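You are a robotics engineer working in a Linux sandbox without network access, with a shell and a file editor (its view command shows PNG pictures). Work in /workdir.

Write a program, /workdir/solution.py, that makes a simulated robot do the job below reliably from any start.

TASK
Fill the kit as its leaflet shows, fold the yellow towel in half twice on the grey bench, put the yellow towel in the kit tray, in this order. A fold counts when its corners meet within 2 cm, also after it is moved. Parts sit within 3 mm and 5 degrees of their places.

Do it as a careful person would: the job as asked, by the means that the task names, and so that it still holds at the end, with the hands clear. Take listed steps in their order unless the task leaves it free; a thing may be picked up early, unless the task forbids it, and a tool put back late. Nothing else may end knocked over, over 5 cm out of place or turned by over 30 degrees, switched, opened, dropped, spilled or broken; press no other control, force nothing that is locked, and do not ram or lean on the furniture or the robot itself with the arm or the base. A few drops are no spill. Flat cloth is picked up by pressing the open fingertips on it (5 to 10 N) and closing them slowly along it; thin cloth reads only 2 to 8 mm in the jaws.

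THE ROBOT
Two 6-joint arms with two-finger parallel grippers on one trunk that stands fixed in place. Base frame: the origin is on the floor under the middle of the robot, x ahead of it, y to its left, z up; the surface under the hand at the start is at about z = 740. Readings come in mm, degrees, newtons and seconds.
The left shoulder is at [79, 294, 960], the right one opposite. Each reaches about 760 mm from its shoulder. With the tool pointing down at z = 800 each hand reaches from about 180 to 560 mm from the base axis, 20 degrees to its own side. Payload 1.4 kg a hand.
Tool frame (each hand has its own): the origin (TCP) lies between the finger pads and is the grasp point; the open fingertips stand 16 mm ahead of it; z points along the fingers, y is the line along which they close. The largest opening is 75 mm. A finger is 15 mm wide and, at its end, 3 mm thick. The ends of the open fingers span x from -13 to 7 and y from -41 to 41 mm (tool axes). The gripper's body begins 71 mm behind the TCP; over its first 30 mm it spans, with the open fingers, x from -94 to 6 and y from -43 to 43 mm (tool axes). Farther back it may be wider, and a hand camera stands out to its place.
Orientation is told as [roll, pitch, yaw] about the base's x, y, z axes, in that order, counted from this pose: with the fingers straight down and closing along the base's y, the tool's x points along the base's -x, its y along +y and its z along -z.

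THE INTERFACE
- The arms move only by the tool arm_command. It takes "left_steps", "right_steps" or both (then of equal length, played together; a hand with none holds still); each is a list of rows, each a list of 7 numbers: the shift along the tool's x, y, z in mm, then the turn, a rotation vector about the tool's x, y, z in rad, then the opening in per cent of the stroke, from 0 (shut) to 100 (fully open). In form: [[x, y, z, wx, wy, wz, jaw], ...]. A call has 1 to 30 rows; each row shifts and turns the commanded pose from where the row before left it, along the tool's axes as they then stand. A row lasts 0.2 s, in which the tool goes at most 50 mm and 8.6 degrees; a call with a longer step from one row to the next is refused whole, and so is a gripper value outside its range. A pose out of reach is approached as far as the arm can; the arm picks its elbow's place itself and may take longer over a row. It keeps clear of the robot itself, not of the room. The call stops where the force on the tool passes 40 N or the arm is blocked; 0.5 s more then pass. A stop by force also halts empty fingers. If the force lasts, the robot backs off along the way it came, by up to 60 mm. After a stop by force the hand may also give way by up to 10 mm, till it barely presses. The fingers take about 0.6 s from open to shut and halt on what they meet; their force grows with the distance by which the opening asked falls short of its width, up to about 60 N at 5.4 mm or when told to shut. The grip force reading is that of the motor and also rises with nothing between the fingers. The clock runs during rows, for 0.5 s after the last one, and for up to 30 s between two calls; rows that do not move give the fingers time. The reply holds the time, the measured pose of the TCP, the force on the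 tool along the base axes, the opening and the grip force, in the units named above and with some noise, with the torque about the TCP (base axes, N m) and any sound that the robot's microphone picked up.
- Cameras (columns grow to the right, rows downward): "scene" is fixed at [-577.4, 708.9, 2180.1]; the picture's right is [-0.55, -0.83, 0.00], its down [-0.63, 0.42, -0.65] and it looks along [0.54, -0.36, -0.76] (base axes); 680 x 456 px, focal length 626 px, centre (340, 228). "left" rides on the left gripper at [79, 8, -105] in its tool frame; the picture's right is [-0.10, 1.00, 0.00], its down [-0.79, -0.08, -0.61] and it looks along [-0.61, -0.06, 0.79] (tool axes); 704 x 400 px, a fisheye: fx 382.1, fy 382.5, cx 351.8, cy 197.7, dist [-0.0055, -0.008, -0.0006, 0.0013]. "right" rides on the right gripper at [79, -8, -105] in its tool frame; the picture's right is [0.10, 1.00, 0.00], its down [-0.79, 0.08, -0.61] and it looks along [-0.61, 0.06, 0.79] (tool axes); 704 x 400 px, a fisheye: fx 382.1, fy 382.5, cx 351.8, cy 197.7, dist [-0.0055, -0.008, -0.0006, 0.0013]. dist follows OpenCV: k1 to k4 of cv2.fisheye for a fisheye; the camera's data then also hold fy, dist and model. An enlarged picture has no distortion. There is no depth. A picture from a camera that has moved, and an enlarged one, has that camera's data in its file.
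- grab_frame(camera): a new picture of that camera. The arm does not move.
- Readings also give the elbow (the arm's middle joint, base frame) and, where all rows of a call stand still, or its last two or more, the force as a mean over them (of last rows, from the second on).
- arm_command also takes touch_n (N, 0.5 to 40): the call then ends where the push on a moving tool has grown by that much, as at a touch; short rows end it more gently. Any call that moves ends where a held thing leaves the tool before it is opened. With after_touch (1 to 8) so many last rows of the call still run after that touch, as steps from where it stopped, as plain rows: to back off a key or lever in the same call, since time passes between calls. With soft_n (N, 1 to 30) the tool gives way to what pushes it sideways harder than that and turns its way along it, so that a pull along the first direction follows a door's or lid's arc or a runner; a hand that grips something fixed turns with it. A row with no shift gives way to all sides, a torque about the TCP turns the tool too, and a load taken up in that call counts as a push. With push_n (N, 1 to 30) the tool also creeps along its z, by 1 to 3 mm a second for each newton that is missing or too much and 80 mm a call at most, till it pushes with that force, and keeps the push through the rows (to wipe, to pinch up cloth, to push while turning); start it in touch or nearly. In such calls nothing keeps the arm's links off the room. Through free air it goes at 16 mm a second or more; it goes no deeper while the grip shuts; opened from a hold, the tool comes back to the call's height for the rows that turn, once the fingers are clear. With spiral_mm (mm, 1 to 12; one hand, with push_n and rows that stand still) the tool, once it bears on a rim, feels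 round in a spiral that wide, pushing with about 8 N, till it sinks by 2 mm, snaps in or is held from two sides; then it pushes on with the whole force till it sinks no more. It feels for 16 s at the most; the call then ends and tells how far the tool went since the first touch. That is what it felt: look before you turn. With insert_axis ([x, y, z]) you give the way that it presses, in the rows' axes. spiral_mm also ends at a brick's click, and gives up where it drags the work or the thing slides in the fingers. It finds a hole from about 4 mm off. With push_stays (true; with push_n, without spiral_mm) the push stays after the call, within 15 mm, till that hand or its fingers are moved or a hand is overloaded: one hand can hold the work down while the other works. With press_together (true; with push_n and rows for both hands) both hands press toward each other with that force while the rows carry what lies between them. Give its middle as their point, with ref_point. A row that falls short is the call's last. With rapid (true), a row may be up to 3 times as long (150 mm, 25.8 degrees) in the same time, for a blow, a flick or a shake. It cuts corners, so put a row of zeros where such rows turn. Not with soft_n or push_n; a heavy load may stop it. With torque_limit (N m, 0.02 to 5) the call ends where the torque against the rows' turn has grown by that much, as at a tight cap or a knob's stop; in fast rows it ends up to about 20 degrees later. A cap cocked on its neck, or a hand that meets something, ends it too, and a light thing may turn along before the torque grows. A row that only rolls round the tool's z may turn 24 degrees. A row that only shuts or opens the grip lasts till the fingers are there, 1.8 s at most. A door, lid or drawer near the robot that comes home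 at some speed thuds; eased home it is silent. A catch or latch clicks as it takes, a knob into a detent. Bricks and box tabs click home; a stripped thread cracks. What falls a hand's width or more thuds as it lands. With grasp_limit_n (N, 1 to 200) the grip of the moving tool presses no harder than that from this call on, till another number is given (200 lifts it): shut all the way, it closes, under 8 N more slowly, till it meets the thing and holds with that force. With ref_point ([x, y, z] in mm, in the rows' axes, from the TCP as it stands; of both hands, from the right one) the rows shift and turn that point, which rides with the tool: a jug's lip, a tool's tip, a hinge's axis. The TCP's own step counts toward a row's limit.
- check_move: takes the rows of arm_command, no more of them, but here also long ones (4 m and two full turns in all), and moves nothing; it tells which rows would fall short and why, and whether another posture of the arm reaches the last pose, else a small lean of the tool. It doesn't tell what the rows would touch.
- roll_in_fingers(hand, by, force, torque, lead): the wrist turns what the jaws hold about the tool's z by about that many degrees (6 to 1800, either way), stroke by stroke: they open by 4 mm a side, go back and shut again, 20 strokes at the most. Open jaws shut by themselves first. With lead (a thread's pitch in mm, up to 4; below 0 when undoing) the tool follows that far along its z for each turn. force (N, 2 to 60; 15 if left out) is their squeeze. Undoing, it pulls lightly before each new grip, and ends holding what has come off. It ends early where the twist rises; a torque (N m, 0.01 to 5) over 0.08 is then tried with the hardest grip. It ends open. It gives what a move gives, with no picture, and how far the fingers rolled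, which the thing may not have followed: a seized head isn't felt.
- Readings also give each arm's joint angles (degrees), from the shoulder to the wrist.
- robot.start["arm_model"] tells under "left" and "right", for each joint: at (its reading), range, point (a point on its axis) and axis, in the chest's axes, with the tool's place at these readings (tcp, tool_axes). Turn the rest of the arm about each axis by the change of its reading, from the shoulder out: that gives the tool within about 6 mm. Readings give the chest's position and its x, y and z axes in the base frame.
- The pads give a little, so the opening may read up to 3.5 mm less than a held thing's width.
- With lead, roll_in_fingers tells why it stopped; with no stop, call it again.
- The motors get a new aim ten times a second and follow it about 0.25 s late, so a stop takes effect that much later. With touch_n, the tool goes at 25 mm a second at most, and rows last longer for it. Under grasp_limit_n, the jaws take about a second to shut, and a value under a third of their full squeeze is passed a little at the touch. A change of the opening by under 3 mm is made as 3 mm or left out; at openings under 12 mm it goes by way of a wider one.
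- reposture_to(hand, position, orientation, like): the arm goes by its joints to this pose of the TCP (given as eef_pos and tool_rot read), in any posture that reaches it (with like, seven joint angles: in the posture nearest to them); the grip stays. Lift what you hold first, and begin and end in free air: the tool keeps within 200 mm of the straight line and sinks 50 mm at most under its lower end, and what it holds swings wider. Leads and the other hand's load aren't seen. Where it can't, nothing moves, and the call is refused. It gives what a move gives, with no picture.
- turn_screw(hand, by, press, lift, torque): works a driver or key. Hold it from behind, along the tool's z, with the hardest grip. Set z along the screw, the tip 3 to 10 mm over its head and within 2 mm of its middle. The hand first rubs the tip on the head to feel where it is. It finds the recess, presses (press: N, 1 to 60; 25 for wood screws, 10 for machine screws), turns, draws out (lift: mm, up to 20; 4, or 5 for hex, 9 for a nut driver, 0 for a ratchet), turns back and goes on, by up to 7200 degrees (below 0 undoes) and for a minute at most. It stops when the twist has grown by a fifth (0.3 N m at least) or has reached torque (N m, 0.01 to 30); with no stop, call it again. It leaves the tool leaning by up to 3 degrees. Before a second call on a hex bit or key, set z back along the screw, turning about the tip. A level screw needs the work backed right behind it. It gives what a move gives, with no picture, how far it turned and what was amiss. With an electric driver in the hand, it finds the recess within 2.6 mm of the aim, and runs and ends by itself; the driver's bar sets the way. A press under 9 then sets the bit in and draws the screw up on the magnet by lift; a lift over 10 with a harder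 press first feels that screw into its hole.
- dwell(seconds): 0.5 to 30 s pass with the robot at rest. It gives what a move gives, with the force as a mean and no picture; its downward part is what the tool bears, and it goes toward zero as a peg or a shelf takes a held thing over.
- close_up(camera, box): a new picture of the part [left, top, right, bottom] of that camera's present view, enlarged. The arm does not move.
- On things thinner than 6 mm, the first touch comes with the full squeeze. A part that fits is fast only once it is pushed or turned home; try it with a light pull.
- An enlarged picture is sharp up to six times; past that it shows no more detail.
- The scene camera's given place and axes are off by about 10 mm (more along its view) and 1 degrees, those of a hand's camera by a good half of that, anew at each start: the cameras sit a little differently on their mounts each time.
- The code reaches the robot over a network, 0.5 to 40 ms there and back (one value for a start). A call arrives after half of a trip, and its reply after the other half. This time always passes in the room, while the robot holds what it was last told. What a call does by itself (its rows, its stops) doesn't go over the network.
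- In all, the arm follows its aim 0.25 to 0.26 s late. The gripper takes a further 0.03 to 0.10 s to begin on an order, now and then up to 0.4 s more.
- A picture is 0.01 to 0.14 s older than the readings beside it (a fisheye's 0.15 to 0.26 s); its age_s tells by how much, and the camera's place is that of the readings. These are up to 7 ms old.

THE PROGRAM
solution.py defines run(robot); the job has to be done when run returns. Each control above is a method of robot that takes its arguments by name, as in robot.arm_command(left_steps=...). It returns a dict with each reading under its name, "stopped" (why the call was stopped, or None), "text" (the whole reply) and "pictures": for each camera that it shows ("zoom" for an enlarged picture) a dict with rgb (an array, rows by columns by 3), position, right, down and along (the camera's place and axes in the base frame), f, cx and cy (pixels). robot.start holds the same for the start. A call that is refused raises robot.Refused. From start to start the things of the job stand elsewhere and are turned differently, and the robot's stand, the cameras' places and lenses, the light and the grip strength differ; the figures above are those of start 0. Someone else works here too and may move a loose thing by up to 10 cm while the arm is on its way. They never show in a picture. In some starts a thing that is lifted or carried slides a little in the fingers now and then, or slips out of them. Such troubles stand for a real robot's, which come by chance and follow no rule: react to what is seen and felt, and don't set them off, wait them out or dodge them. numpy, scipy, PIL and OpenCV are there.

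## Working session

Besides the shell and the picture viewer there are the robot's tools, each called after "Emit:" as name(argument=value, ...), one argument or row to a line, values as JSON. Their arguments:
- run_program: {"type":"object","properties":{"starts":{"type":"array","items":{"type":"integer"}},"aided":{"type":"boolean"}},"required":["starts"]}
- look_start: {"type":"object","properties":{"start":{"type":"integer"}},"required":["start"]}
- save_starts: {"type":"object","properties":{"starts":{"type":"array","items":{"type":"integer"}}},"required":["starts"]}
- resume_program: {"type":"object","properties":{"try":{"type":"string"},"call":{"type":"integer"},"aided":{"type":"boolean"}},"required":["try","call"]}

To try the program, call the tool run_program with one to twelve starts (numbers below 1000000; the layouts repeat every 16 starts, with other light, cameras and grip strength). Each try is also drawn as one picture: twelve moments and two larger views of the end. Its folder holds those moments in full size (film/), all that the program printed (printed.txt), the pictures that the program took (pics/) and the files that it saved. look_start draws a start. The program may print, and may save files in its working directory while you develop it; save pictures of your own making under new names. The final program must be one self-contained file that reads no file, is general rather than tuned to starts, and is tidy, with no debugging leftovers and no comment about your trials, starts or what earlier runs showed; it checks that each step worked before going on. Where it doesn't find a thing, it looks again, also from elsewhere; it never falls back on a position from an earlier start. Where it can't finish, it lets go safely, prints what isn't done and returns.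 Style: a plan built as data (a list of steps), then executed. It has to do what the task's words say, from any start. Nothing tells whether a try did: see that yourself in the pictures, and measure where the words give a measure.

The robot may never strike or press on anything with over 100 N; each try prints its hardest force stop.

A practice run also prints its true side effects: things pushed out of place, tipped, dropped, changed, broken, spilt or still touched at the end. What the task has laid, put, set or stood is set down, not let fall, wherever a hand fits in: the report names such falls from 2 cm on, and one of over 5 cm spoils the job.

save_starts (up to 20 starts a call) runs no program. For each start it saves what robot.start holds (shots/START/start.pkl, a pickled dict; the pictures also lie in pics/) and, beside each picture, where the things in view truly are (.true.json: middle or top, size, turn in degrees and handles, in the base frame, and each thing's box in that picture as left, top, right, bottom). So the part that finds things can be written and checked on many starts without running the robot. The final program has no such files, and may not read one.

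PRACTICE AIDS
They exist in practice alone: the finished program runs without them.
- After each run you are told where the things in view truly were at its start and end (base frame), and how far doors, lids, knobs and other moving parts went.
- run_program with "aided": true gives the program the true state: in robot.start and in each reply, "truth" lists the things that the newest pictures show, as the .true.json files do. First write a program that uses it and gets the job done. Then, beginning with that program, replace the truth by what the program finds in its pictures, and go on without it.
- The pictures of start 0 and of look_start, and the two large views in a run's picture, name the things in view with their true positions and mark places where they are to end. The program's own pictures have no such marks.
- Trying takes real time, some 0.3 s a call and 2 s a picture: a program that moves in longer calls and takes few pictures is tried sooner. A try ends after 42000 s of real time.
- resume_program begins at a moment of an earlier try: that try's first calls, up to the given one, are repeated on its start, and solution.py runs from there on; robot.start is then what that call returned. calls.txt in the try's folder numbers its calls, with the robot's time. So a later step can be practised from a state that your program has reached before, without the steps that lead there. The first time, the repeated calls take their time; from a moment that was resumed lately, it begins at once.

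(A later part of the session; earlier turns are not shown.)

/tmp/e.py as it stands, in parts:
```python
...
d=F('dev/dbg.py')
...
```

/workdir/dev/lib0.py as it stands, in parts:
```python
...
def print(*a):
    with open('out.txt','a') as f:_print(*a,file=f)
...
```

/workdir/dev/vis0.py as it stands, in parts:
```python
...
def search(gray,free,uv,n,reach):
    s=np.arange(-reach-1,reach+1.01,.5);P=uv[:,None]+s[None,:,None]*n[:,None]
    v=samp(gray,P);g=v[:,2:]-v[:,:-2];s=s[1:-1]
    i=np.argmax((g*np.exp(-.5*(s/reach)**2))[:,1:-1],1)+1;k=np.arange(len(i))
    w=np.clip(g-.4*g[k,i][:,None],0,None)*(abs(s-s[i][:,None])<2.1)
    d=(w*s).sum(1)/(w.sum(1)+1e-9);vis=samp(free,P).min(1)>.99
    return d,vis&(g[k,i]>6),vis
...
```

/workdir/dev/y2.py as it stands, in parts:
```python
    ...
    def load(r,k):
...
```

```bash
cd /workdir && python3 - <<'EOF'
import numpy as np
C={115:[[523,-78,751],[517,-92,762],[520,-88,746],[514,-79,746]],116:[[526,-33,750],[511,-56,764],[535,-49,746],[522,-31,746]],
117:[[515,27,746],[512,29,747],[507,35,747],[504,31,749]],118:[[562,-127,746],[585,-167,746],[553,-127,749],[552,-125,747]],
119:[[620,61,746],[613,69,749],[617,66,756],[614,67,757]],120:[[525,70,746],[523,72,747],[526,72,748],[520,68,750]],
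121:[[512,26,758],[509,14,764],[506,27,746],[502,29,756]],124:[[522,-24,746],[522,-16,748],[529,-17,749],[522,-21,751]],
125:[[564,20,746],[558,23,747],[565,26,748],[564,23,750]],126:[[562,22,748],[559,13,746],[570,19,750],[564,23,750]]}
for k,c in C.items():
    c=np.array(c,float);d=c[:,None]-c;print(k,round(np.linalg.norm(d,axis=2).max(),1),round(np.linalg.norm(d[...,:2],axis=2).max(),1))
EOF
for s in 115 116 117 118 119 120 121 122 123 124 125 126; do d=runs/184_start$s; echo $s $(ls $d/pics | wc -l) $(stat -c %y $d/pics/$(ls $d/pics | head -1) | cut -c12-19) $(stat -c %y $d/printed.txt | cut -c12-19); done; nproc; cat src/j_plan.py
```

```text
115 20.8 15.2
116 32.7 27.5
117 12.1 11.7
118 53.4 53.4
119 13.9 10.6
120 7.5 7.2
121 22.4 16.6
124 10.3 9.9
125 7.7 7.6
126 13.2 12.5
115 278 00:00:00 07:25:52
116 412 00:00:00 08:31:52
117 236 00:00:00 06:44:57
118 204 00:00:00 07:01:54
119 172 00:00:00 06:39:10
120 194 00:00:00 06:38:34
121 268 00:00:00 07:26:47
122 668 00:00:00 09:32:07
123 372 00:00:00 08:35:16
124 228 00:00:00 07:22:51
125 174 00:00:00 06:37:01
126 186 00:00:00 06:46:32
2


# ---------------------------------------------------------------- the plan

def let_go(work):
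    """Lower whatever the hands hold, release it and rise clear."""
    for arm in work.arms:
        arm.forget_command()
    laden = [arm for arm in work.arms if holds(arm)]
    if laden:
        overhang = BENCH[0, 0] + 150 - min(arm.tool[0, 3] for arm in laden)
        if work.towel is not None and overhang > 0:
            busy = [arm for arm in work.arms if not work.is_parked(arm)]
            work.move({arm: [shifted(arm.tool, [overhang, 0, 10])] for arm in busy or laden}, step=20)
        lowered = {arm: [at_height(arm.tool, min(arm.tool[2, 3], GRIP_HEIGHT - PAD_AHEAD))] for arm in laden}
        work.move(lowered, step=10, touch_n=12)
        work.set_jaws({arm: arm.width + JAW_SPARE if work.towel is None else 60 for arm in laden})
    low = [arm for arm in work.arms if arm.tool[2, 3] < 80]
    if low:
        aside = 60 * (len(low) - 1)
        work.move({arm: [drawn_back(arm.tool), at_height(work.outward(arm, drawn_back(arm.tool), aside), 110)]
                   for arm in low}, step=12)
    part_arms(work)


def part_arms(work):
    """Take the arms apart in small steps, each the way that gains most room."""
    shifts = 30 * np.array(list(itertools.product((-1, 0, 1), (-1, 0, 1), (0, 1))))
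    for arm, other in [work.arms, work.arms[::-1]] * 5:
        tools = shifted(arm.tool, shifts)
        room = arms_apart((arm, tools), (other, other.tool[None]))[:, 0]
        if room.min() > 20:
            return
        work.move({arm: [tools[np.argmax(room - crowding(hand_room(work, arm, tools)))]]}, step=15)


def clear_hands(work):
    for arm in work.arms:
        work.park(arm)


@dataclass(frozen=True)
class Step:
    """One step of the plan. When it fails, the work is taken up again `back` steps before it."""

    task: str
    action: Callable
    arguments: tuple = ()
    back: int = 0
    tries: int = 2


JOB = [
    Step("find the kit tray", find_tray),
    Step("draw the tray clear of the robot", uncover_tray, back=1),
    Step("calibrate the left arm", calibrate_arm, ("left",)),
    Step("calibrate the right arm", calibrate_arm, ("right",)),
    Step("find the leaflet", find_leaflet),
    Step("read the leaflet", read_leaflet, back=1),
    Step("find the kit's parts", find_parts),
    Step("put the ink jars in their pockets", fill_pockets, ("jar",), back=1, tries=3),
    Step("put the stamps in their pockets", fill_pockets, ("stamp",), back=2, tries=3),
    Step("check the kit", check_kit, back=3, tries=3),
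    Step("slide the tray aside", make_room),
    Step("spread the towel", spread_towel, tries=8),
    Step("smooth the towel", smooth_towel, back=1, tries=20),
    Step("lay the towel's corner down", lay_corner_down, back=2, tries=8),
    Step("fold the towel once", fold_once, back=3, tries=8),
    Step("check the first fold", check_fold, back=4, tries=8),
    Step("raise a ridge across the doubled towel", raise_ridge, back=1, tries=5),
    Step("fold the towel again", fold_again, back=6, tries=5),
    Step("check the second fold", check_stack, back=7, tries=6),
    Step("put the towel in the tray", stow_towel, back=8, tries=6),
    Step("check the towel in the tray", check_tray, back=9, tries=4),
]
TIDYING = [
    Step("slide the tray back", fetch_tray),
    Step("take the hands clear", clear_hands),
]


def execute(work, plan):
    """Work through the plan; returns the steps that are left undone."""
    position, failures = 0, Counter()
    while position < len(plan):
        step = plan[position]
        try:
            step.action(work, *step.arguments)
            position += 1
        except (Failure, work.robot.Refused, ValueError, LookupError, cv2.error) as trouble:
            print(f"Trouble in the step '{step.task}': {trouble}.")
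            let_go(work)
            failures[step] += 1
            if failures[step] == step.tries or isinstance(trouble, Hopeless):
                break
            position -= step.back
    return plan[position:]


def run(robot):
    work = Workplace(robot)
    undone = execute(work, JOB) + execute(work, TIDYING)
    print("Not done: " + "; ".join(step.task for step in undone) if undone else "The job is done.")
```

```bash
cd /workdir && grep -n "^def \|^class " src/h_cloth.py src/i_fold.py; ls runs/184_start118/pics | tail -14; tail -12 runs/184_start118/calls.txt | cut -c1-160
```

```text
src/h_cloth.py:12:def tip_pose(place, axes):
src/h_cloth.py:18:def hand_room(work, arm, tools, opening=20.0):
src/h_cloth.py:29:def cheapest(choices):
src/h_cloth.py:40:def crowding(room):
src/h_cloth.py:45:def eased(work, tools, bar=np.eye(4)):
src/h_cloth.py:61:def check_arrival(tools):
src/h_cloth.py:66:def glide(work, stations, step, rest=0, bar=np.eye(4)):
src/h_cloth.py:78:def pinches(work, arm, place, axes, yaws, travel=UP):
src/h_cloth.py:91:def plan_pinch(work, places, axes, yaws, play=0, hands=None, travels=(UP, UP)):
src/h_cloth.py:103:def holds(arm):
src/h_cloth.py:107:def hover(work, tools, opening):
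src/h_cloth.py:119:def press(work, tools, tolerance):
src/h_cloth.py:130:def pinch(work, tools, opening=PINCH_SPAN, tolerance=20):
src/h_cloth.py:145:def work_jaws(work, arms, opening, anchor=None):
src/h_cloth.py:156:def clamp(work, arms, anchor=None):
src/h_cloth.py:166:class Hanger:
src/h_cloth.py:269:def smooth(work, corners, slack, middle):
src/h_cloth.py:308:def uncurl(work, corner, span):
src/i_fold.py:8:def ahead(work, x, y, yaw=0.0):
src/i_fold.py:18:def forward(work):
src/i_fold.py:22:def open_ground(work):
src/i_fold.py:27:def make_room(work):
src/i_fold.py:33:def trail_out(work):
src/i_fold.py:60:def hang_out(work, tools, trailing):
src/i_fold.py:70:def rim_grips(work):
src/i_fold.py:84:def leeway(work):
src/i_fold.py:89:def lies_open(work):
src/i_fold.py:96:def spread_towel(work):
src/i_fold.py:116:def smooth_towel(work):
src/i_fold.py:146:def lay_corner_down(work):
src/i_fold.py:157:def pinch_middle(work):
src/i_fold.py:183:def fold_once(work):
src/i_fold.py:208:def raise_ridge(work):
src/i_fold.py:228:def way_in(work, distance, z):
src/i_fold.py:233:def plan_second_fold(work, frame, run, dip):
src/i_fold.py:246:def fold_again(work):
src/i_fold.py:275:def check_fold(work):
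src/i_fold.py:285:def check_stack(work):
src/i_fold.py:295:def stow_towel(work):
src/i_fold.py:313:def check_tray(work):
src/i_fold.py:325:def fetch_tray(work):
717_left.json
717_left.png
740_left.json
740_left.png
756_left.json
756_left.png
775_left.json
775_left.png
786_right.json
786_right.png
789_right.json
789_right.png
801_right.json
801_right.png
729 1898.0 s arm_command
730 1899.3 s arm_command
731 1901.0 s arm_command
732 1905.2 s arm_command
733 1906.3 s arm_command
734 1907.5 s arm_command
735 1908.6 s arm_command
736 1909.9 s arm_command
737 1914.5 s arm_command
738 1915.5 s dwell
739 1915.6 s grab_frame
740 1922.0 s arm_command
```

View /workdir/runs/184_start118/film.png

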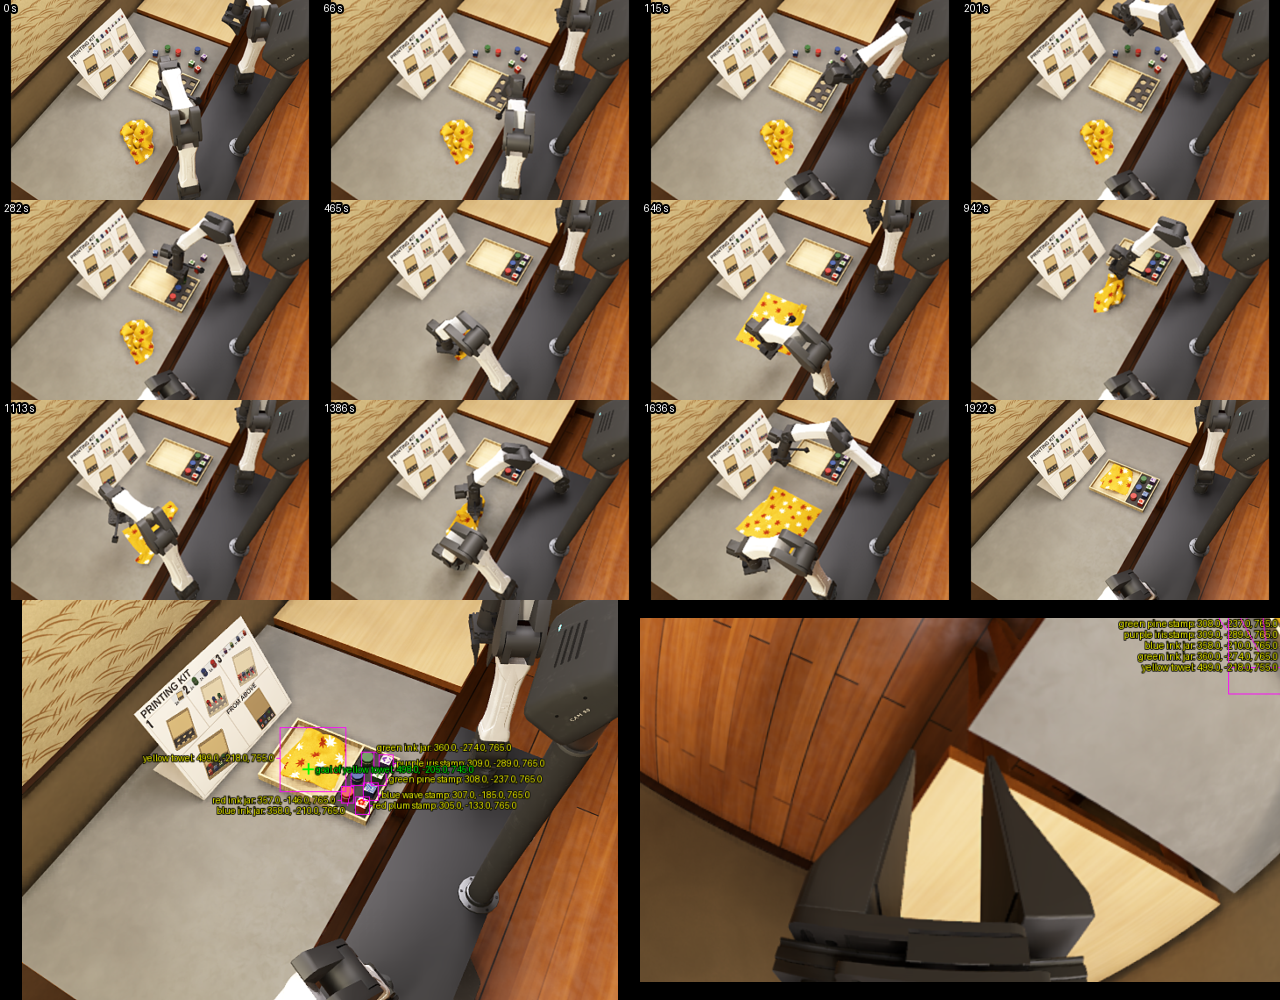

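```bash
cd /workdir && sed -n 84,145p src/i_fold.py; sed -n 275,340p src/i_fold.py; grep -n "HANG" src/*.py | head; cat src/g_towel.py | sed -n 1,400p | grep -n "def \|^class "; for s in 116 118 120; do ls runs/184_start$s/pics | grep png | sort -n | tail -9 | tr '\n' ' '; echo; done
```

```text
def leeway(work):
    """By how much a flaw in the outline is forgiven, once it has outlasted many hangings."""
    return 0.7 * max(work.hangings - MOST_HANGINGS / 3, 0)


def lies_open(work):
    """Whether all four corners of the towel lie out, whatever pleats are left where it was held."""
    first, *trailed, last = work.towel.quadrangle()
    breadth = min(length(trailed[0].tip - trailed[1].tip) - 12, length(first.tip - last.tip))
    return work.towel.share > 0.72 and breadth > TOWEL_SIDE - 55 - leeway(work)


def spread_towel(work):
    """Lift the towel and lay it out again till it lies open; where that gets nowhere, begin afresh from a corner."""
    see_towel(work)
    while work.hangings < MOST_HANGINGS:
        grips = work.towel.share > 0.32 and work.vain_hangings < 3 and rim_grips(work)
        work.vain_hangings = work.vain_hangings + 1 if grips else 0
        if grips:
            hang_out(work, *grips)
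        else:
            trail_out(work)
        see_towel(work)
        if lies_open(work):
            work.vain_hangings = 0
            return
        if grips and work.towel.share > 0.7:
            work.vain_hangings -= 1
        mark(work)
    raise Hopeless("the towel would not lie open")


def smooth_towel(work):
    """Draw the open towel flat along its diagonals, till its outline is the full rectangle.

    A corner that stays turned in lies under the cloth, where no stroke reaches it; then the towel is turned over.
    """
    strokes, x = np.zeros(2), open_ground(work)
    middle = ahead(work, x + min(work.leaflet_room(ahead(work, x + 210, 50)[:3, 3]), 0), 50)
    while True:
        corners = work.towel.quadrangle()
        tips = np.array([corner.tip for corner in corners])
        slacks = TOWEL_DIAGONAL - length(tips[:2] - tips[2:])
        dog_ears = np.reshape([work.towel.dog_ear(corner) > leeway(work) for corner in corners], (2, 2)).any(0)
        log('slacks', slacks[:2], [round(work.towel.dog_ear(corner)) for corner in corners])
        flaw = max(slacks.max() - 2, slacks.mean() + 2, work.towel.rectangle()[2] - 1)
        if flaw < 10 + leeway(work) and not dog_ears.any():
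            closeups(work)
            return
        diagonal = np.argmax(slacks + 15 * dog_ears - 5 * strokes)
        doubled = slacks.mean() > 45
        if strokes[diagonal] >= (2 if dog_ears[diagonal] else 3) or strokes.sum() >= (2 if doubled else 5):
            grips = dog_ears[diagonal] and slacks[diagonal] < 40 and rim_grips(work)
            if grips:
                log('FLIP')
                hang_out(work, grips[0], grips[1] + 180)
            raise Failure("the towel does not lie flat")
        smooth(work, corners[diagonal::2], max(slacks[diagonal] + 6, 0), middle)
        strokes[diagonal] += 1
        see_towel(work)


def check_fold(work):
    """See that the towel's outline is the rectangle that the first fold should have left."""
    see_towel(work, 3.0)
    _, size, stray = work.towel.rectangle()
    closeups(work)
    notch = max(corner.bluntness for corner in work.towel.quadrangle()[1:3])
    if max(*abs(size - work.towel_size) - [-2, 1], stray, notch - 2) > 7.5 + leeway(work) / 2:
        raise Failure("the towel's corners do not meet")


def check_stack(work):
    """See that the twice folded towel has straight and square edges where it lies free of the right hand."""
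    hand = pose(raised(apply(work.right.tool, FINGERTIP * UP)), yawed(work.towel_trailing))
    see_towel(work, 5.0, beyond=hand @ pose([45, 0, 0]))
    _, size, stray = work.towel.rectangle()
    closeups(work)
    if abs(size - work.towel_size)[1] > 10 or stray > 11:
        raise Failure("the towel's corners do not meet")


def stow_towel(work):
    """Take the folded towel by its crease and draw it over the tray's wall into the bay."""
    arm = work.right
    work.park(work.left)
    full(work, arm)
    work.move({arm: [shifted(arm.aim, -4 * UP)]})
    clamp(work, [arm])
    full(work, arm)
    if not holds(arm):
        raise Failure("the fingers did not catch the folded towel")
    hanger = Hanger(work, [arm], work.towel_trailing)
    hanger.go([way_in(work, *station) for station in ((240, 50), (205, 86), (135, 86), (65, 58), (-8, 24))], 12, 1)
    work_jaws(work, hanger.hands, 20, hanger.frame[:3, 3] - 100 * UP)
    hanger.go([hanger.frame @ pose([-x, 0, z]) for x, z in ((40, 20), (65, 58))], 8)
    say(work, 'out')
    work.expect_towel(work.tray @ pose(BAY_MIDDLE, yawed(90)), [-130, -120], [130, 120])


def check_tray(work):
    """See that the towel lies inside the tray's bay, still folded."""
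    for _ in range(3):
        see_towel(work, TRAY_FLOOR + 5, convex=True)
        _, size, stray = work.towel.rectangle()
        inside = abs(apply(inverse(work.tray), raised(work.towel.points)) - BAY_MIDDLE).max() < TRAY_HALF[1] + 6
        closeups(work)
        if inside and max(*abs(size - work.towel_size), stray) < 22:
            return
    raise Failure("the towel does not lie folded in the bay")


def fetch_tray(work):
    """Slide the tray back to where it was found."""
    if gap(work.tray, np.eye(4))[0] > 12:
        slide_tray(work, np.eye(4))
src/i_fold.py:5:MOST_HANGINGS = 45
src/i_fold.py:86:    return 0.7 * max(work.hangings - MOST_HANGINGS / 3, 0)
src/i_fold.py:99:    while work.hangings < MOST_HANGINGS:
13:def closed(mask, size):
20:class Corner:
29:    def bluntness(self):
33:    def doubt(self):
38:class Shape:
41:    def __init__(self, mask, origin, trailing, convex, ignored):
54:    def depth(self, points):
58:    def chords(self, inset):
75:    def corners(self):
76:        def chord(first, last):
89:    def quadrangle(self):
96:    def dog_ear(self, corner):
101:    def extent(self, frame, y):
107:    def rectangle(self):
111:        def strays(values):
121:def local_mean(values, mask, spread):
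126:def towel_cells(work, view, cells, steepness):
162:def see_towel(work, level=2.0, convex=False, beyond=None):
199:def tip_height(work, corner):
1925_left.png 1929_left.png 1932_left.png 1956_left.png 1974_left.png 1991_left.png 2001_right.png 2004_right.png 2015_right.png 
710_left.png 713_left.png 717_left.png 740_left.png 756_left.png 775_left.png 786_right.png 789_right.png 801_right.png 
485_left.png 488_left.png 491_left.png 515_left.png 530_left.png 549_left.png 562_right.png 565_right.png 577_right.png 
```

```bash
cd /workdir && sed -n 100,198p src/g_towel.py; python3 - <<'EOF'
import glob,re,cv2,numpy as np
T=[]
for s in (115,116,118,121,117,119,120,124,125,126):
    f=sorted(glob.glob(f'runs/184_start{s}/pics/*.png'),key=lambda p:int(re.search(r'/(\d+)_[a-z]+\.png',p)[1]))
    im=cv2.imread(f[-3])[:, 130:600];cv2.putText(im,str(s),(5,25),0,.9,(0,0,255),2);T.append(im)
T+=[T[0]*0]*2
cv2.imwrite('dev/m184a.png',np.vstack([np.hstack(T[i:i+4]) for i in (0,4,8)]))
T=[]
for s in (115,116,118,121):
    f=sorted(glob.glob(f'runs/184_start{s}/pics/*.png'),key=lambda p:int(re.search(r'/(\d+)_[a-z]+\.png',p)[1]))
    R=[]
    for k in (-7,-6,-5,-4):
        im=cv2.imread(f[k])[:, 100:600];cv2.putText(im,f"{s} {f[k].split('/')[-1]}",(5,25),0,.7,(0,0,255),2);R.append(im)
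    T.append(np.hstack(R))
cv2.imwrite('dev/m184b.png',np.vstack(T))
EOF
```

```text
    def extent(self, frame, y):
        """Where the outline crosses the line that runs along the frame's x at this y."""
        points = apply(inverse(frame), raised(self.points))
        xs = points[abs(points[:, 1] - y) < 22, 0]
        return np.percentile(xs[xs < xs.mean()], 35), np.percentile(xs[xs > xs.mean()], 65)

    def rectangle(self):
        """The rectangle along the outline's sides: its frame, its size and how far the outline strays from it."""
        middle, size, yaw = cv2.minAreaRect(np.float32(self.points))

        def strays(values):
            x, y, _ = apply(inverse(pose(raised(values[:2]), yawed(values[2]))), raised(self.points[self.free])).T
            return outside(abs(x) - values[3] / 2, abs(y) - values[4] / 2)

        usual = self.trailing + wrapped(yaw - self.trailing, 90)
        size = size[::-1] if round((yaw - usual) / 90) % 2 else size
        best = least_squares(strays, [*middle, usual, *size], loss="cauchy", f_scale=2.0).x
        return pose(raised(best[:2]), yawed(best[2])), best[3:], abs(strays(best)).max()


def local_mean(values, mask, spread):
    weights = cv2.GaussianBlur(np.float32(mask), (0, 0), spread / CELL)
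    return cv2.GaussianBlur(np.float32(values * mask), (0, 0), spread / CELL) / (weights + 1e-9)


def towel_cells(work, view, cells, steepness):
    """Which cells of the bench this picture shows, and which of them the towel covers."""
    for order, frame in known_frames(work, None).items():
        view.hide(body_points(order.kind, frame, 3), 2)
    for arm in work.arms:
        for hull in gripper_hulls(arm.width) + [arm.outline(0)[-12:-4]]:
            if apply(inverse(view.frame) @ arm.tool, hull)[:, 2].min() > 40:
                view.hide(apply(arm.tool, hull), 6)
        for middle in arm.balls(arm.tool[None])[0, -7:]:
            if apply(inverse(view.frame), middle)[2] > 70:
                view.hide(middle + 55 * np.r_[view.frame[:3, :2].T, -view.frame[:3, :2].T], 6)
    pixels, picture = view.project(cells), balanced(work, view)
    colours = sample(picture, pixels)
    seen = (sample(view.clear, pixels) > 0.99) & (unit(view.eye - cells)[..., 2] > steepness)
    seen &= work.leaflet_room(cells) > 4
    view.hide(tray_box(work.tray), 3)
    off_tray, off_bench = sample(view.clear, pixels) > 0.99, cells[..., 0] < BENCH[0, 0] + 4
    on_bench = seen & off_tray & ~off_bench
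    red, green, blue = np.moveaxis(colours, -1, 0)
    saturation, hue = length(chroma(colours)), heading(chroma(colours))
    # Over-exposed cloth is pale, but then it is brighter than the bench.
    dyed = seen & off_tray & np.where(green > 1, saturation > 0.12, ~off_bench & (saturation > 0.25))
    dyed &= saturation > 0.55 * local_mean(saturation, dyed & (hue > 35), 30)
    dyed = cv2.morphologyEx(np.uint8(dyed), cv2.MORPH_OPEN, np.ones((3, 3))) > 0
    away = ndimage.distance_transform_edt(~dyed) * CELL
    white = np.zeros_like(dyed)
    for channel, brightest in zip((green, blue), picture.max((0, 1))[1:]):
        bench = local_mean(channel, on_bench & (away > 12), 20)
        white |= on_bench & (away < 22) & (channel > np.clip((bench + brightest) / 2, 1.06 * bench, 1.22 * bench))
    # The tray's wood is yellowish too, but pale where it is lit; the floor is as red as the towel's print.
    yellowness = np.maximum(green - blue, red - green) * (seen & (~off_bench | (hue > 35)))
    usual = np.median(np.r_[yellowness[yellowness > 0.5], [0.8] * 500])
    cloth = dyed | white | (~on_bench & (yellowness > 0.62 * usual))
    return seen, cloth | (seen & off_bench & (closed(cloth, (31, 15)) > 0))


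def see_towel(work, level=2.0, convex=False, beyond=None):
    """Look at the towel from above, first where it is expected, till all its outline is seen.

    With the frame `beyond` the right hand stays where it is, and only the cloth ahead of that frame counts.
    """
    cells = raised(grid(*BENCH + [[-64, 4], [-4, -4]], CELL), level)
    ignored = np.zeros(cells.shape[:2], bool) if beyond is None else apply(inverse(beyond), cells)[..., 0] < 0
    unknown = (work.leaflet_room(cells) > 12) & (parts_room(work, cells, None) > 40) & ~ignored
    mask, votes = np.zeros(cells.shape[:2], bool), np.zeros(cells.shape[:2])
    wanted = work.towel_area
    for _ in range(10):
        wanted = wanted[work.random.permutation(len(wanted))[:80]]
        arm = work.left
        if beyond is None:
            arm = min(work.arms, key=lambda arm: length(wanted.mean(0) + [0, 200, 0] - arm.shoulder))
            work.park(work.other(arm))
        if not work.face(arm, wanted, border=14, within=650, steepness=0.72).any() and mask.any():
            break
        work.tag = 'towel'
        seen, cloth = towel_cells(work, work.look(arm), cells, 0.55)
        votes, unknown = votes + 2 * cloth - seen, unknown & ~seen
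        mask = ndimage.binary_fill_holes(ndimage.binary_closing(votes > 0, iterations=2)) & ~ignored
        labels, _ = ndimage.label(ndimage.binary_opening(mask, iterations=2))
        sizes = np.bincount(labels.ravel(), minlength=2)[1:] * CELL ** 2
        mask = (labels == np.argmax(sizes) + 1) & (sizes.max() > 2500)
        away = ndimage.distance_transform_edt(~mask) * CELL * mask.any()
        if (unknown & ~mask & (away < 7)).sum() < 10:
            break
        wanted = cells[unknown & (away < 70)]
    if not mask.any():
        raise Failure("the towel is nowhere to be seen")
    work.towel = Shape(mask, cells[0, 0, :2], work.towel_trailing, convex, ignored)
    work.towel_area = cells[(away > 10) & (away < 20)]
    VIEWS[-1].update(shape=work.towel.points)
    show(work)
```

View /workdir/dev/m184a.png

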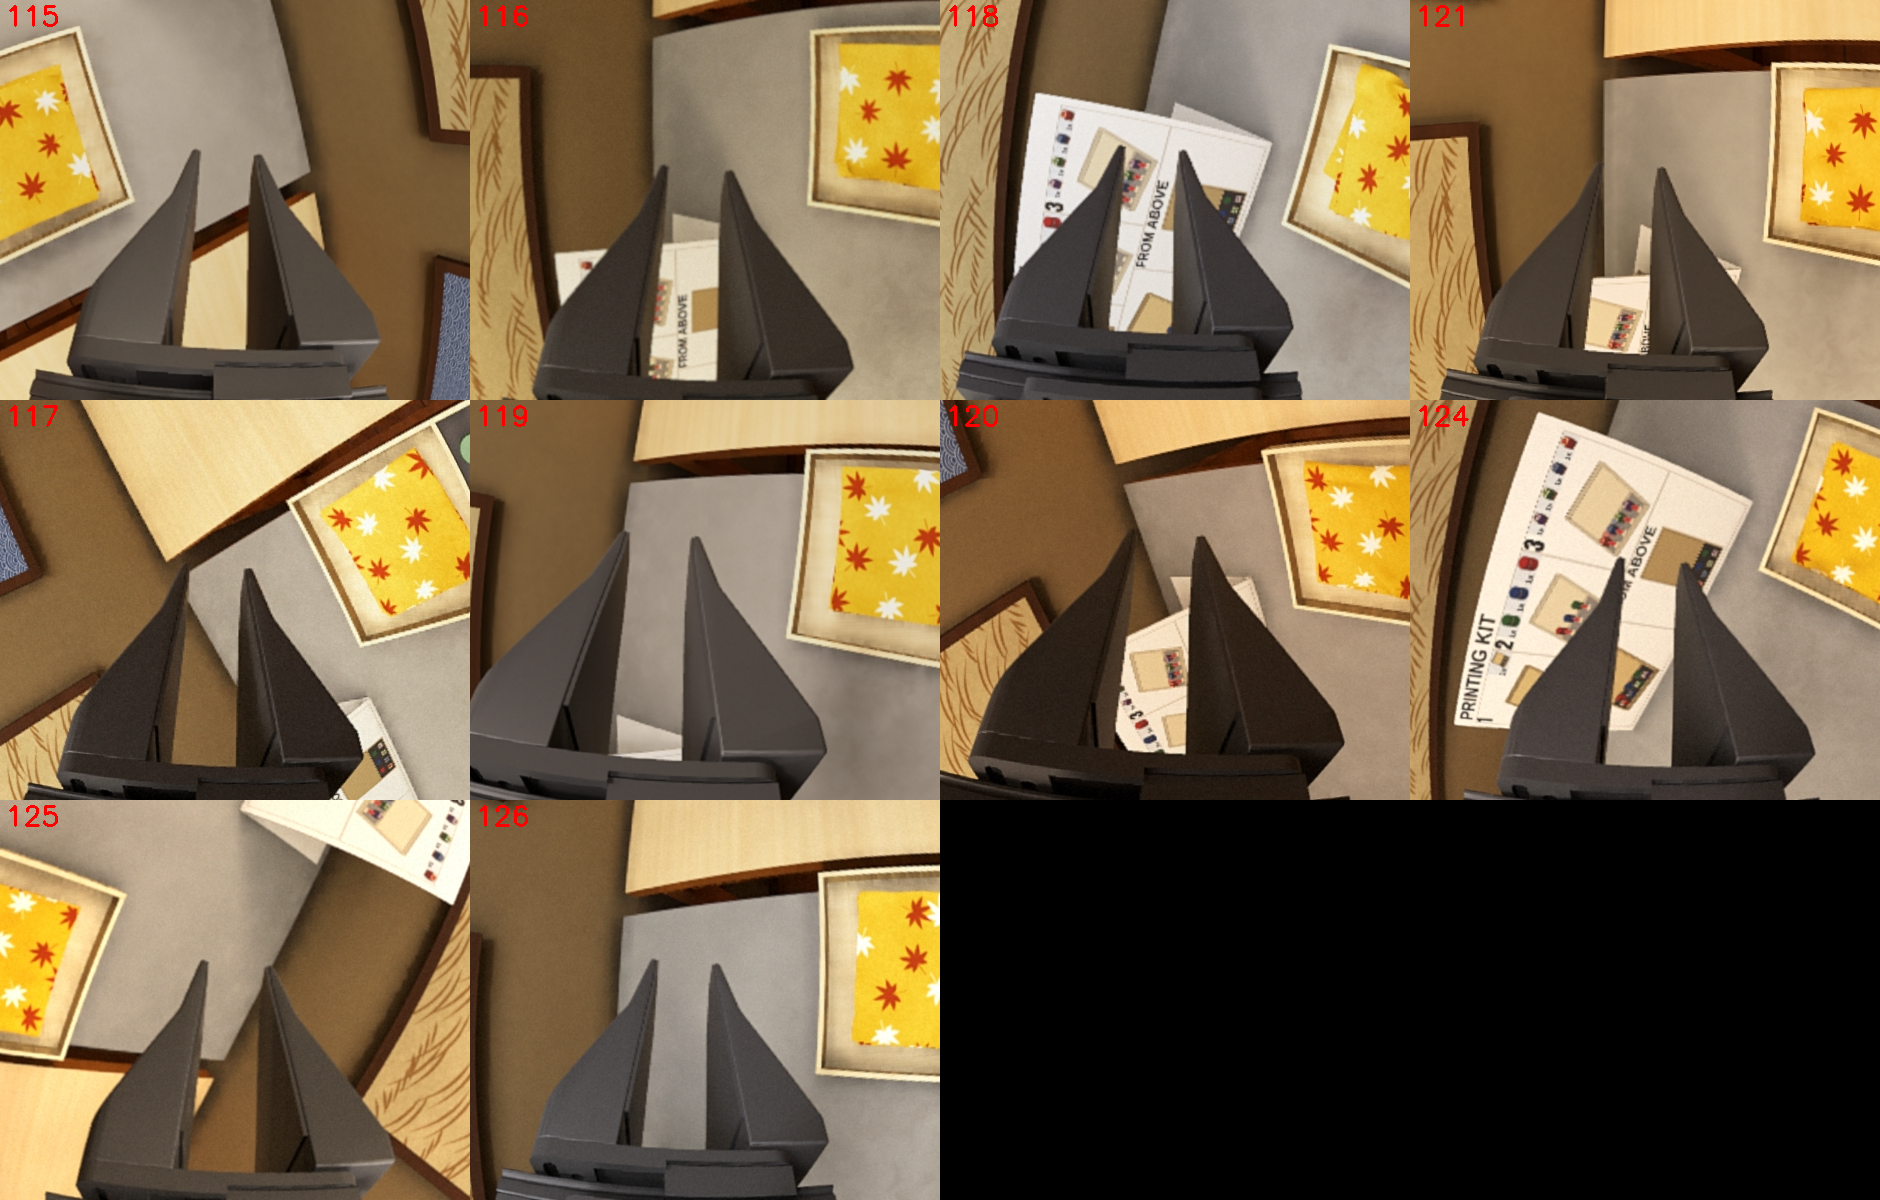

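View /workdir/dev/m184b.png

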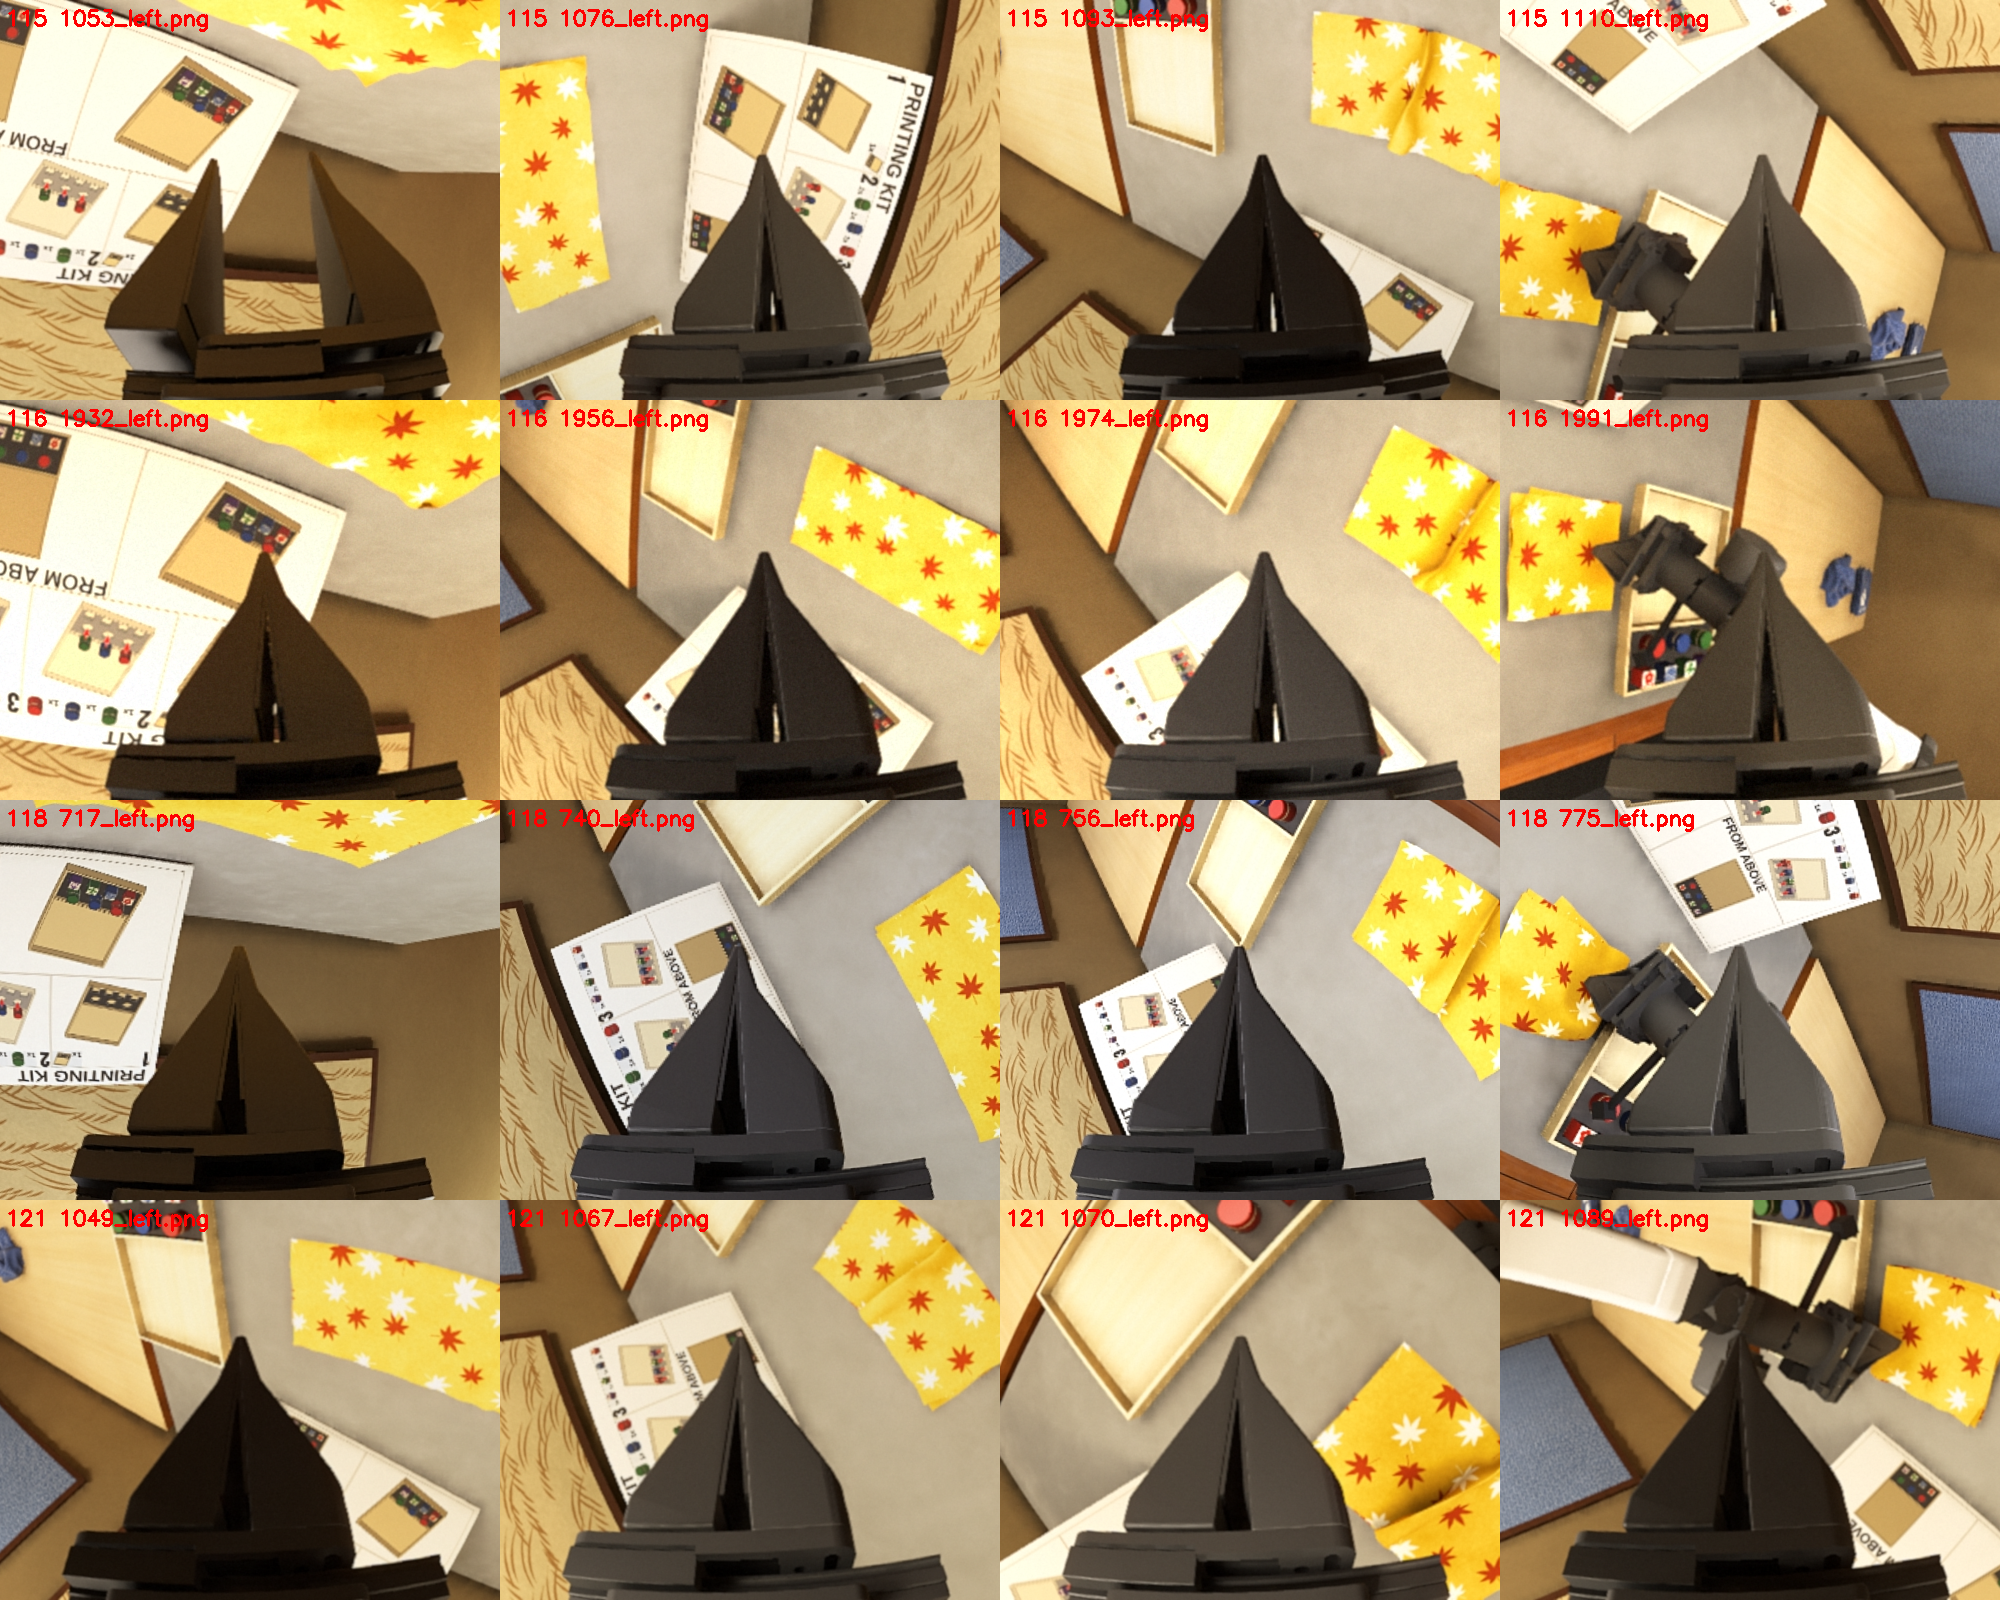

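```bash
cd /workdir && cat runs/184_start118/pics/775_left.json; echo; sed -n 18,100p src/g_towel.py; cat > dev/top.py <<'EOF'
import glob,re,cv2,json,numpy as np
def pics(s):
    return sorted(glob.glob(f'/workdir/runs/184_start{s}/pics/*.png'),key=lambda p:int(re.search(r'/(\d+)_[a-z]+\.png',p)[1]))
def top(p,x0,x1,y0,y1,c=2.,z=743):
    j=json.load(open(p[:-3]+'json'));X,Y=np.meshgrid(np.arange(x1,x0,-c),np.arange(y1,y0,-c),indexing='ij')
    P=np.stack([X,Y,X*0+z],-1)-j['position'];a,b,d=[P@np.array(j[k]) for k in('right','down','along')]
    r=np.hypot(a,b)+1e-9;t=np.arctan2(r,d);k=j['dist'];td=t*(1+k[0]*t**2+k[1]*t**4+k[2]*t**6+k[3]*t**8)
    return cv2.remap(cv2.imread(p),np.float32(j['cx']+j['f']*td*a/r),np.float32(j['cy']+j['fy']*td*b/r),cv2.INTER_LINEAR)
if __name__=='__main__':
    for s,box in((123,(260,800,-130,450)),(122,(210,750,-200,380))):
        T=[];last=-99
        for p in pics(s):
            n=int(re.search(r'/(\d+)_[a-z]+\.png',p)[1])
            if n<330 or 'zoom' in p or 'scene' in p:continue
            if n-last>6:
                im=top(p,*box,c=3.5);cv2.putText(im,str(n),(2,14),0,.5,(255,0,0),2);T.append(im)
            last=n
        T=T[:120];T+=[T[0]*0]*(-len(T)%12)
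        cv2.imwrite(f'/workdir/dev/t{s}.png',np.vstack([np.hstack(T[i:i+12]) for i in range(0,len(T),12)]))
EOF
python3 dev/top.py
```

```text
{"position": [384.7, 6.9, 1198.5], "right": [0.4508, -0.4723, 0.7574], "down": [-0.7975, -0.5943, 0.104], "along": [0.4011, -0.6509, -0.6446], "f": 382.1, "cx": 351.8, "cy": 197.7, "fy": 382.5, "dist": [-0.0055, -0.008, -0.0006, 0.0013], "model": "fisheye", "age_s": 0.178}

@dataclass
class Corner:
    """A corner of an outline: its tip, where its two sides would meet, their angle and the heading that halves it."""

    tip: np.ndarray
    apex: np.ndarray
    angle: float
    inward: float

    @property
    def bluntness(self):
        return float((self.tip - self.apex) @ toward(self.inward))

    @property
    def doubt(self):
        """How unlike one of the towel's own corners it is."""
        return abs(self.angle - 88) / (15 if self.angle > 88 else 30) + max(self.bluntness - 6, 0) / 5


class Shape:
    """The towel's outline: points a cell apart, running anticlockwise, and its share of the open towel's area."""

    def __init__(self, mask, origin, trailing, convex, ignored):
        self.trailing = trailing
        # White print at the hem can pass for bench and leave a notch.
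        contours = cv2.findContours(closed(mask, (27, 27)), cv2.RETR_EXTERNAL, cv2.CHAIN_APPROX_NONE)[0]
        contour = max(contours, key=cv2.contourArea)
        contour = cv2.convexHull(contour, clockwise=True) if convex else contour
        points = origin + CELL * contour[:, 0, ::-1]
        run = np.cumsum(length(points - np.roll(points, 1, 0)))
        points = [np.interp(np.arange(0, run[-1], CELL), run, axis, period=run[-1]) for axis in points.T]
        self.points = ndimage.gaussian_filter1d(points, 1.2, mode="wrap").T
        self.free = ~ndimage.maximum_filter(ignored, 7)[tuple(np.int32((self.points - origin) / CELL).T)]
        self.share = cv2.contourArea(contour) * (CELL / TOWEL_SIDE) ** 2

    def depth(self, points):
        """How far inside the outline each point lies."""
        return np.array([cv2.pointPolygonTest(np.float32(self.points), point, True) for point in points.tolist()])

    def chords(self, inset):
        """Pairs of places along the trailing rim, those first that span the longest straight piece of it.

        Cloth that has hung and been trailed ends in its own hems on that side, never in a crease.
        """
        places = grid(self.points.min(0), self.points.max(0), 3).reshape(-1, 2)
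        places, chords = places[self.depth(places) > inset], []
        if not len(places):
            return []
        for outward, slack in itertools.product(self.trailing + np.arange(-76, 77, 4), (8, 20, 40, 70)):
            rim = places[places @ toward(outward) > (places @ toward(outward)).max() - slack]
            ends = rim[np.argmax(rim @ toward(outward + np.array([-65, 65])).T, 0)]
            span, depths = length(ends[1] - ends[0]), self.depth(np.linspace(*ends, 20)) - inset
            if span > 105:
                chords.append((min(span, 840 - 2 * span) - 2.5 * depths.max() + depths.min(), ends))
        return [ends for _, ends in sorted(chords, key=lambda chord: -chord[0])]

    def corners(self):
        def chord(first, last):
            return unit(np.roll(self.points, -last, 0) - np.roll(self.points, -first, 0))

        bend = wrapped(heading(chord(0, 14)) - heading(chord(-14, 0)))
        corners = []
        for k in np.flatnonzero((bend > 28) & (bend == ndimage.maximum_filter1d(bend, 31, mode="wrap"))):
            near, before, after = np.roll(self.points, 12 - k, 0)[:25], chord(-28, -12)[k], chord(12, 28)[k]
            angle = 180 - wrapped(heading(after) - heading(before))
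            inward = heading(after) + angle / 2
            apex = near[0] + before * np.linalg.lstsq(np.c_[before, after], near[-1] - near[0], rcond=0.1)[0][0]
            corners.append(Corner(near[np.argmin(near @ toward(inward))], apex, angle, inward))
        return corners

    def quadrangle(self):
        """The corners of the outline's rectangle, anticlockwise from the right end of the crease."""
        frame, size, _ = self.rectangle()
        apexes = apply(frame, raised(size / 2 * [[-1, -1], [1, -1], [1, 1], [-1, 1]]))[:, :2]
        return [Corner(self.points[np.argmin(self.points @ toward(inward))], apex, 90, inward)
                for apex, inward in zip(apexes, heading(frame[:3, 0]) + np.arange(45, 360, 90))]

    def dog_ear(self, corner):
        """How much broader the outline is at this corner than a tip that lies out can make it."""
        end = self.points[(self.points - corner.tip) @ toward(corner.inward) < 6]
        return min(np.ptp(end @ toward(corner.inward + 90)) - 33, 3 * (corner.bluntness - 4))
```

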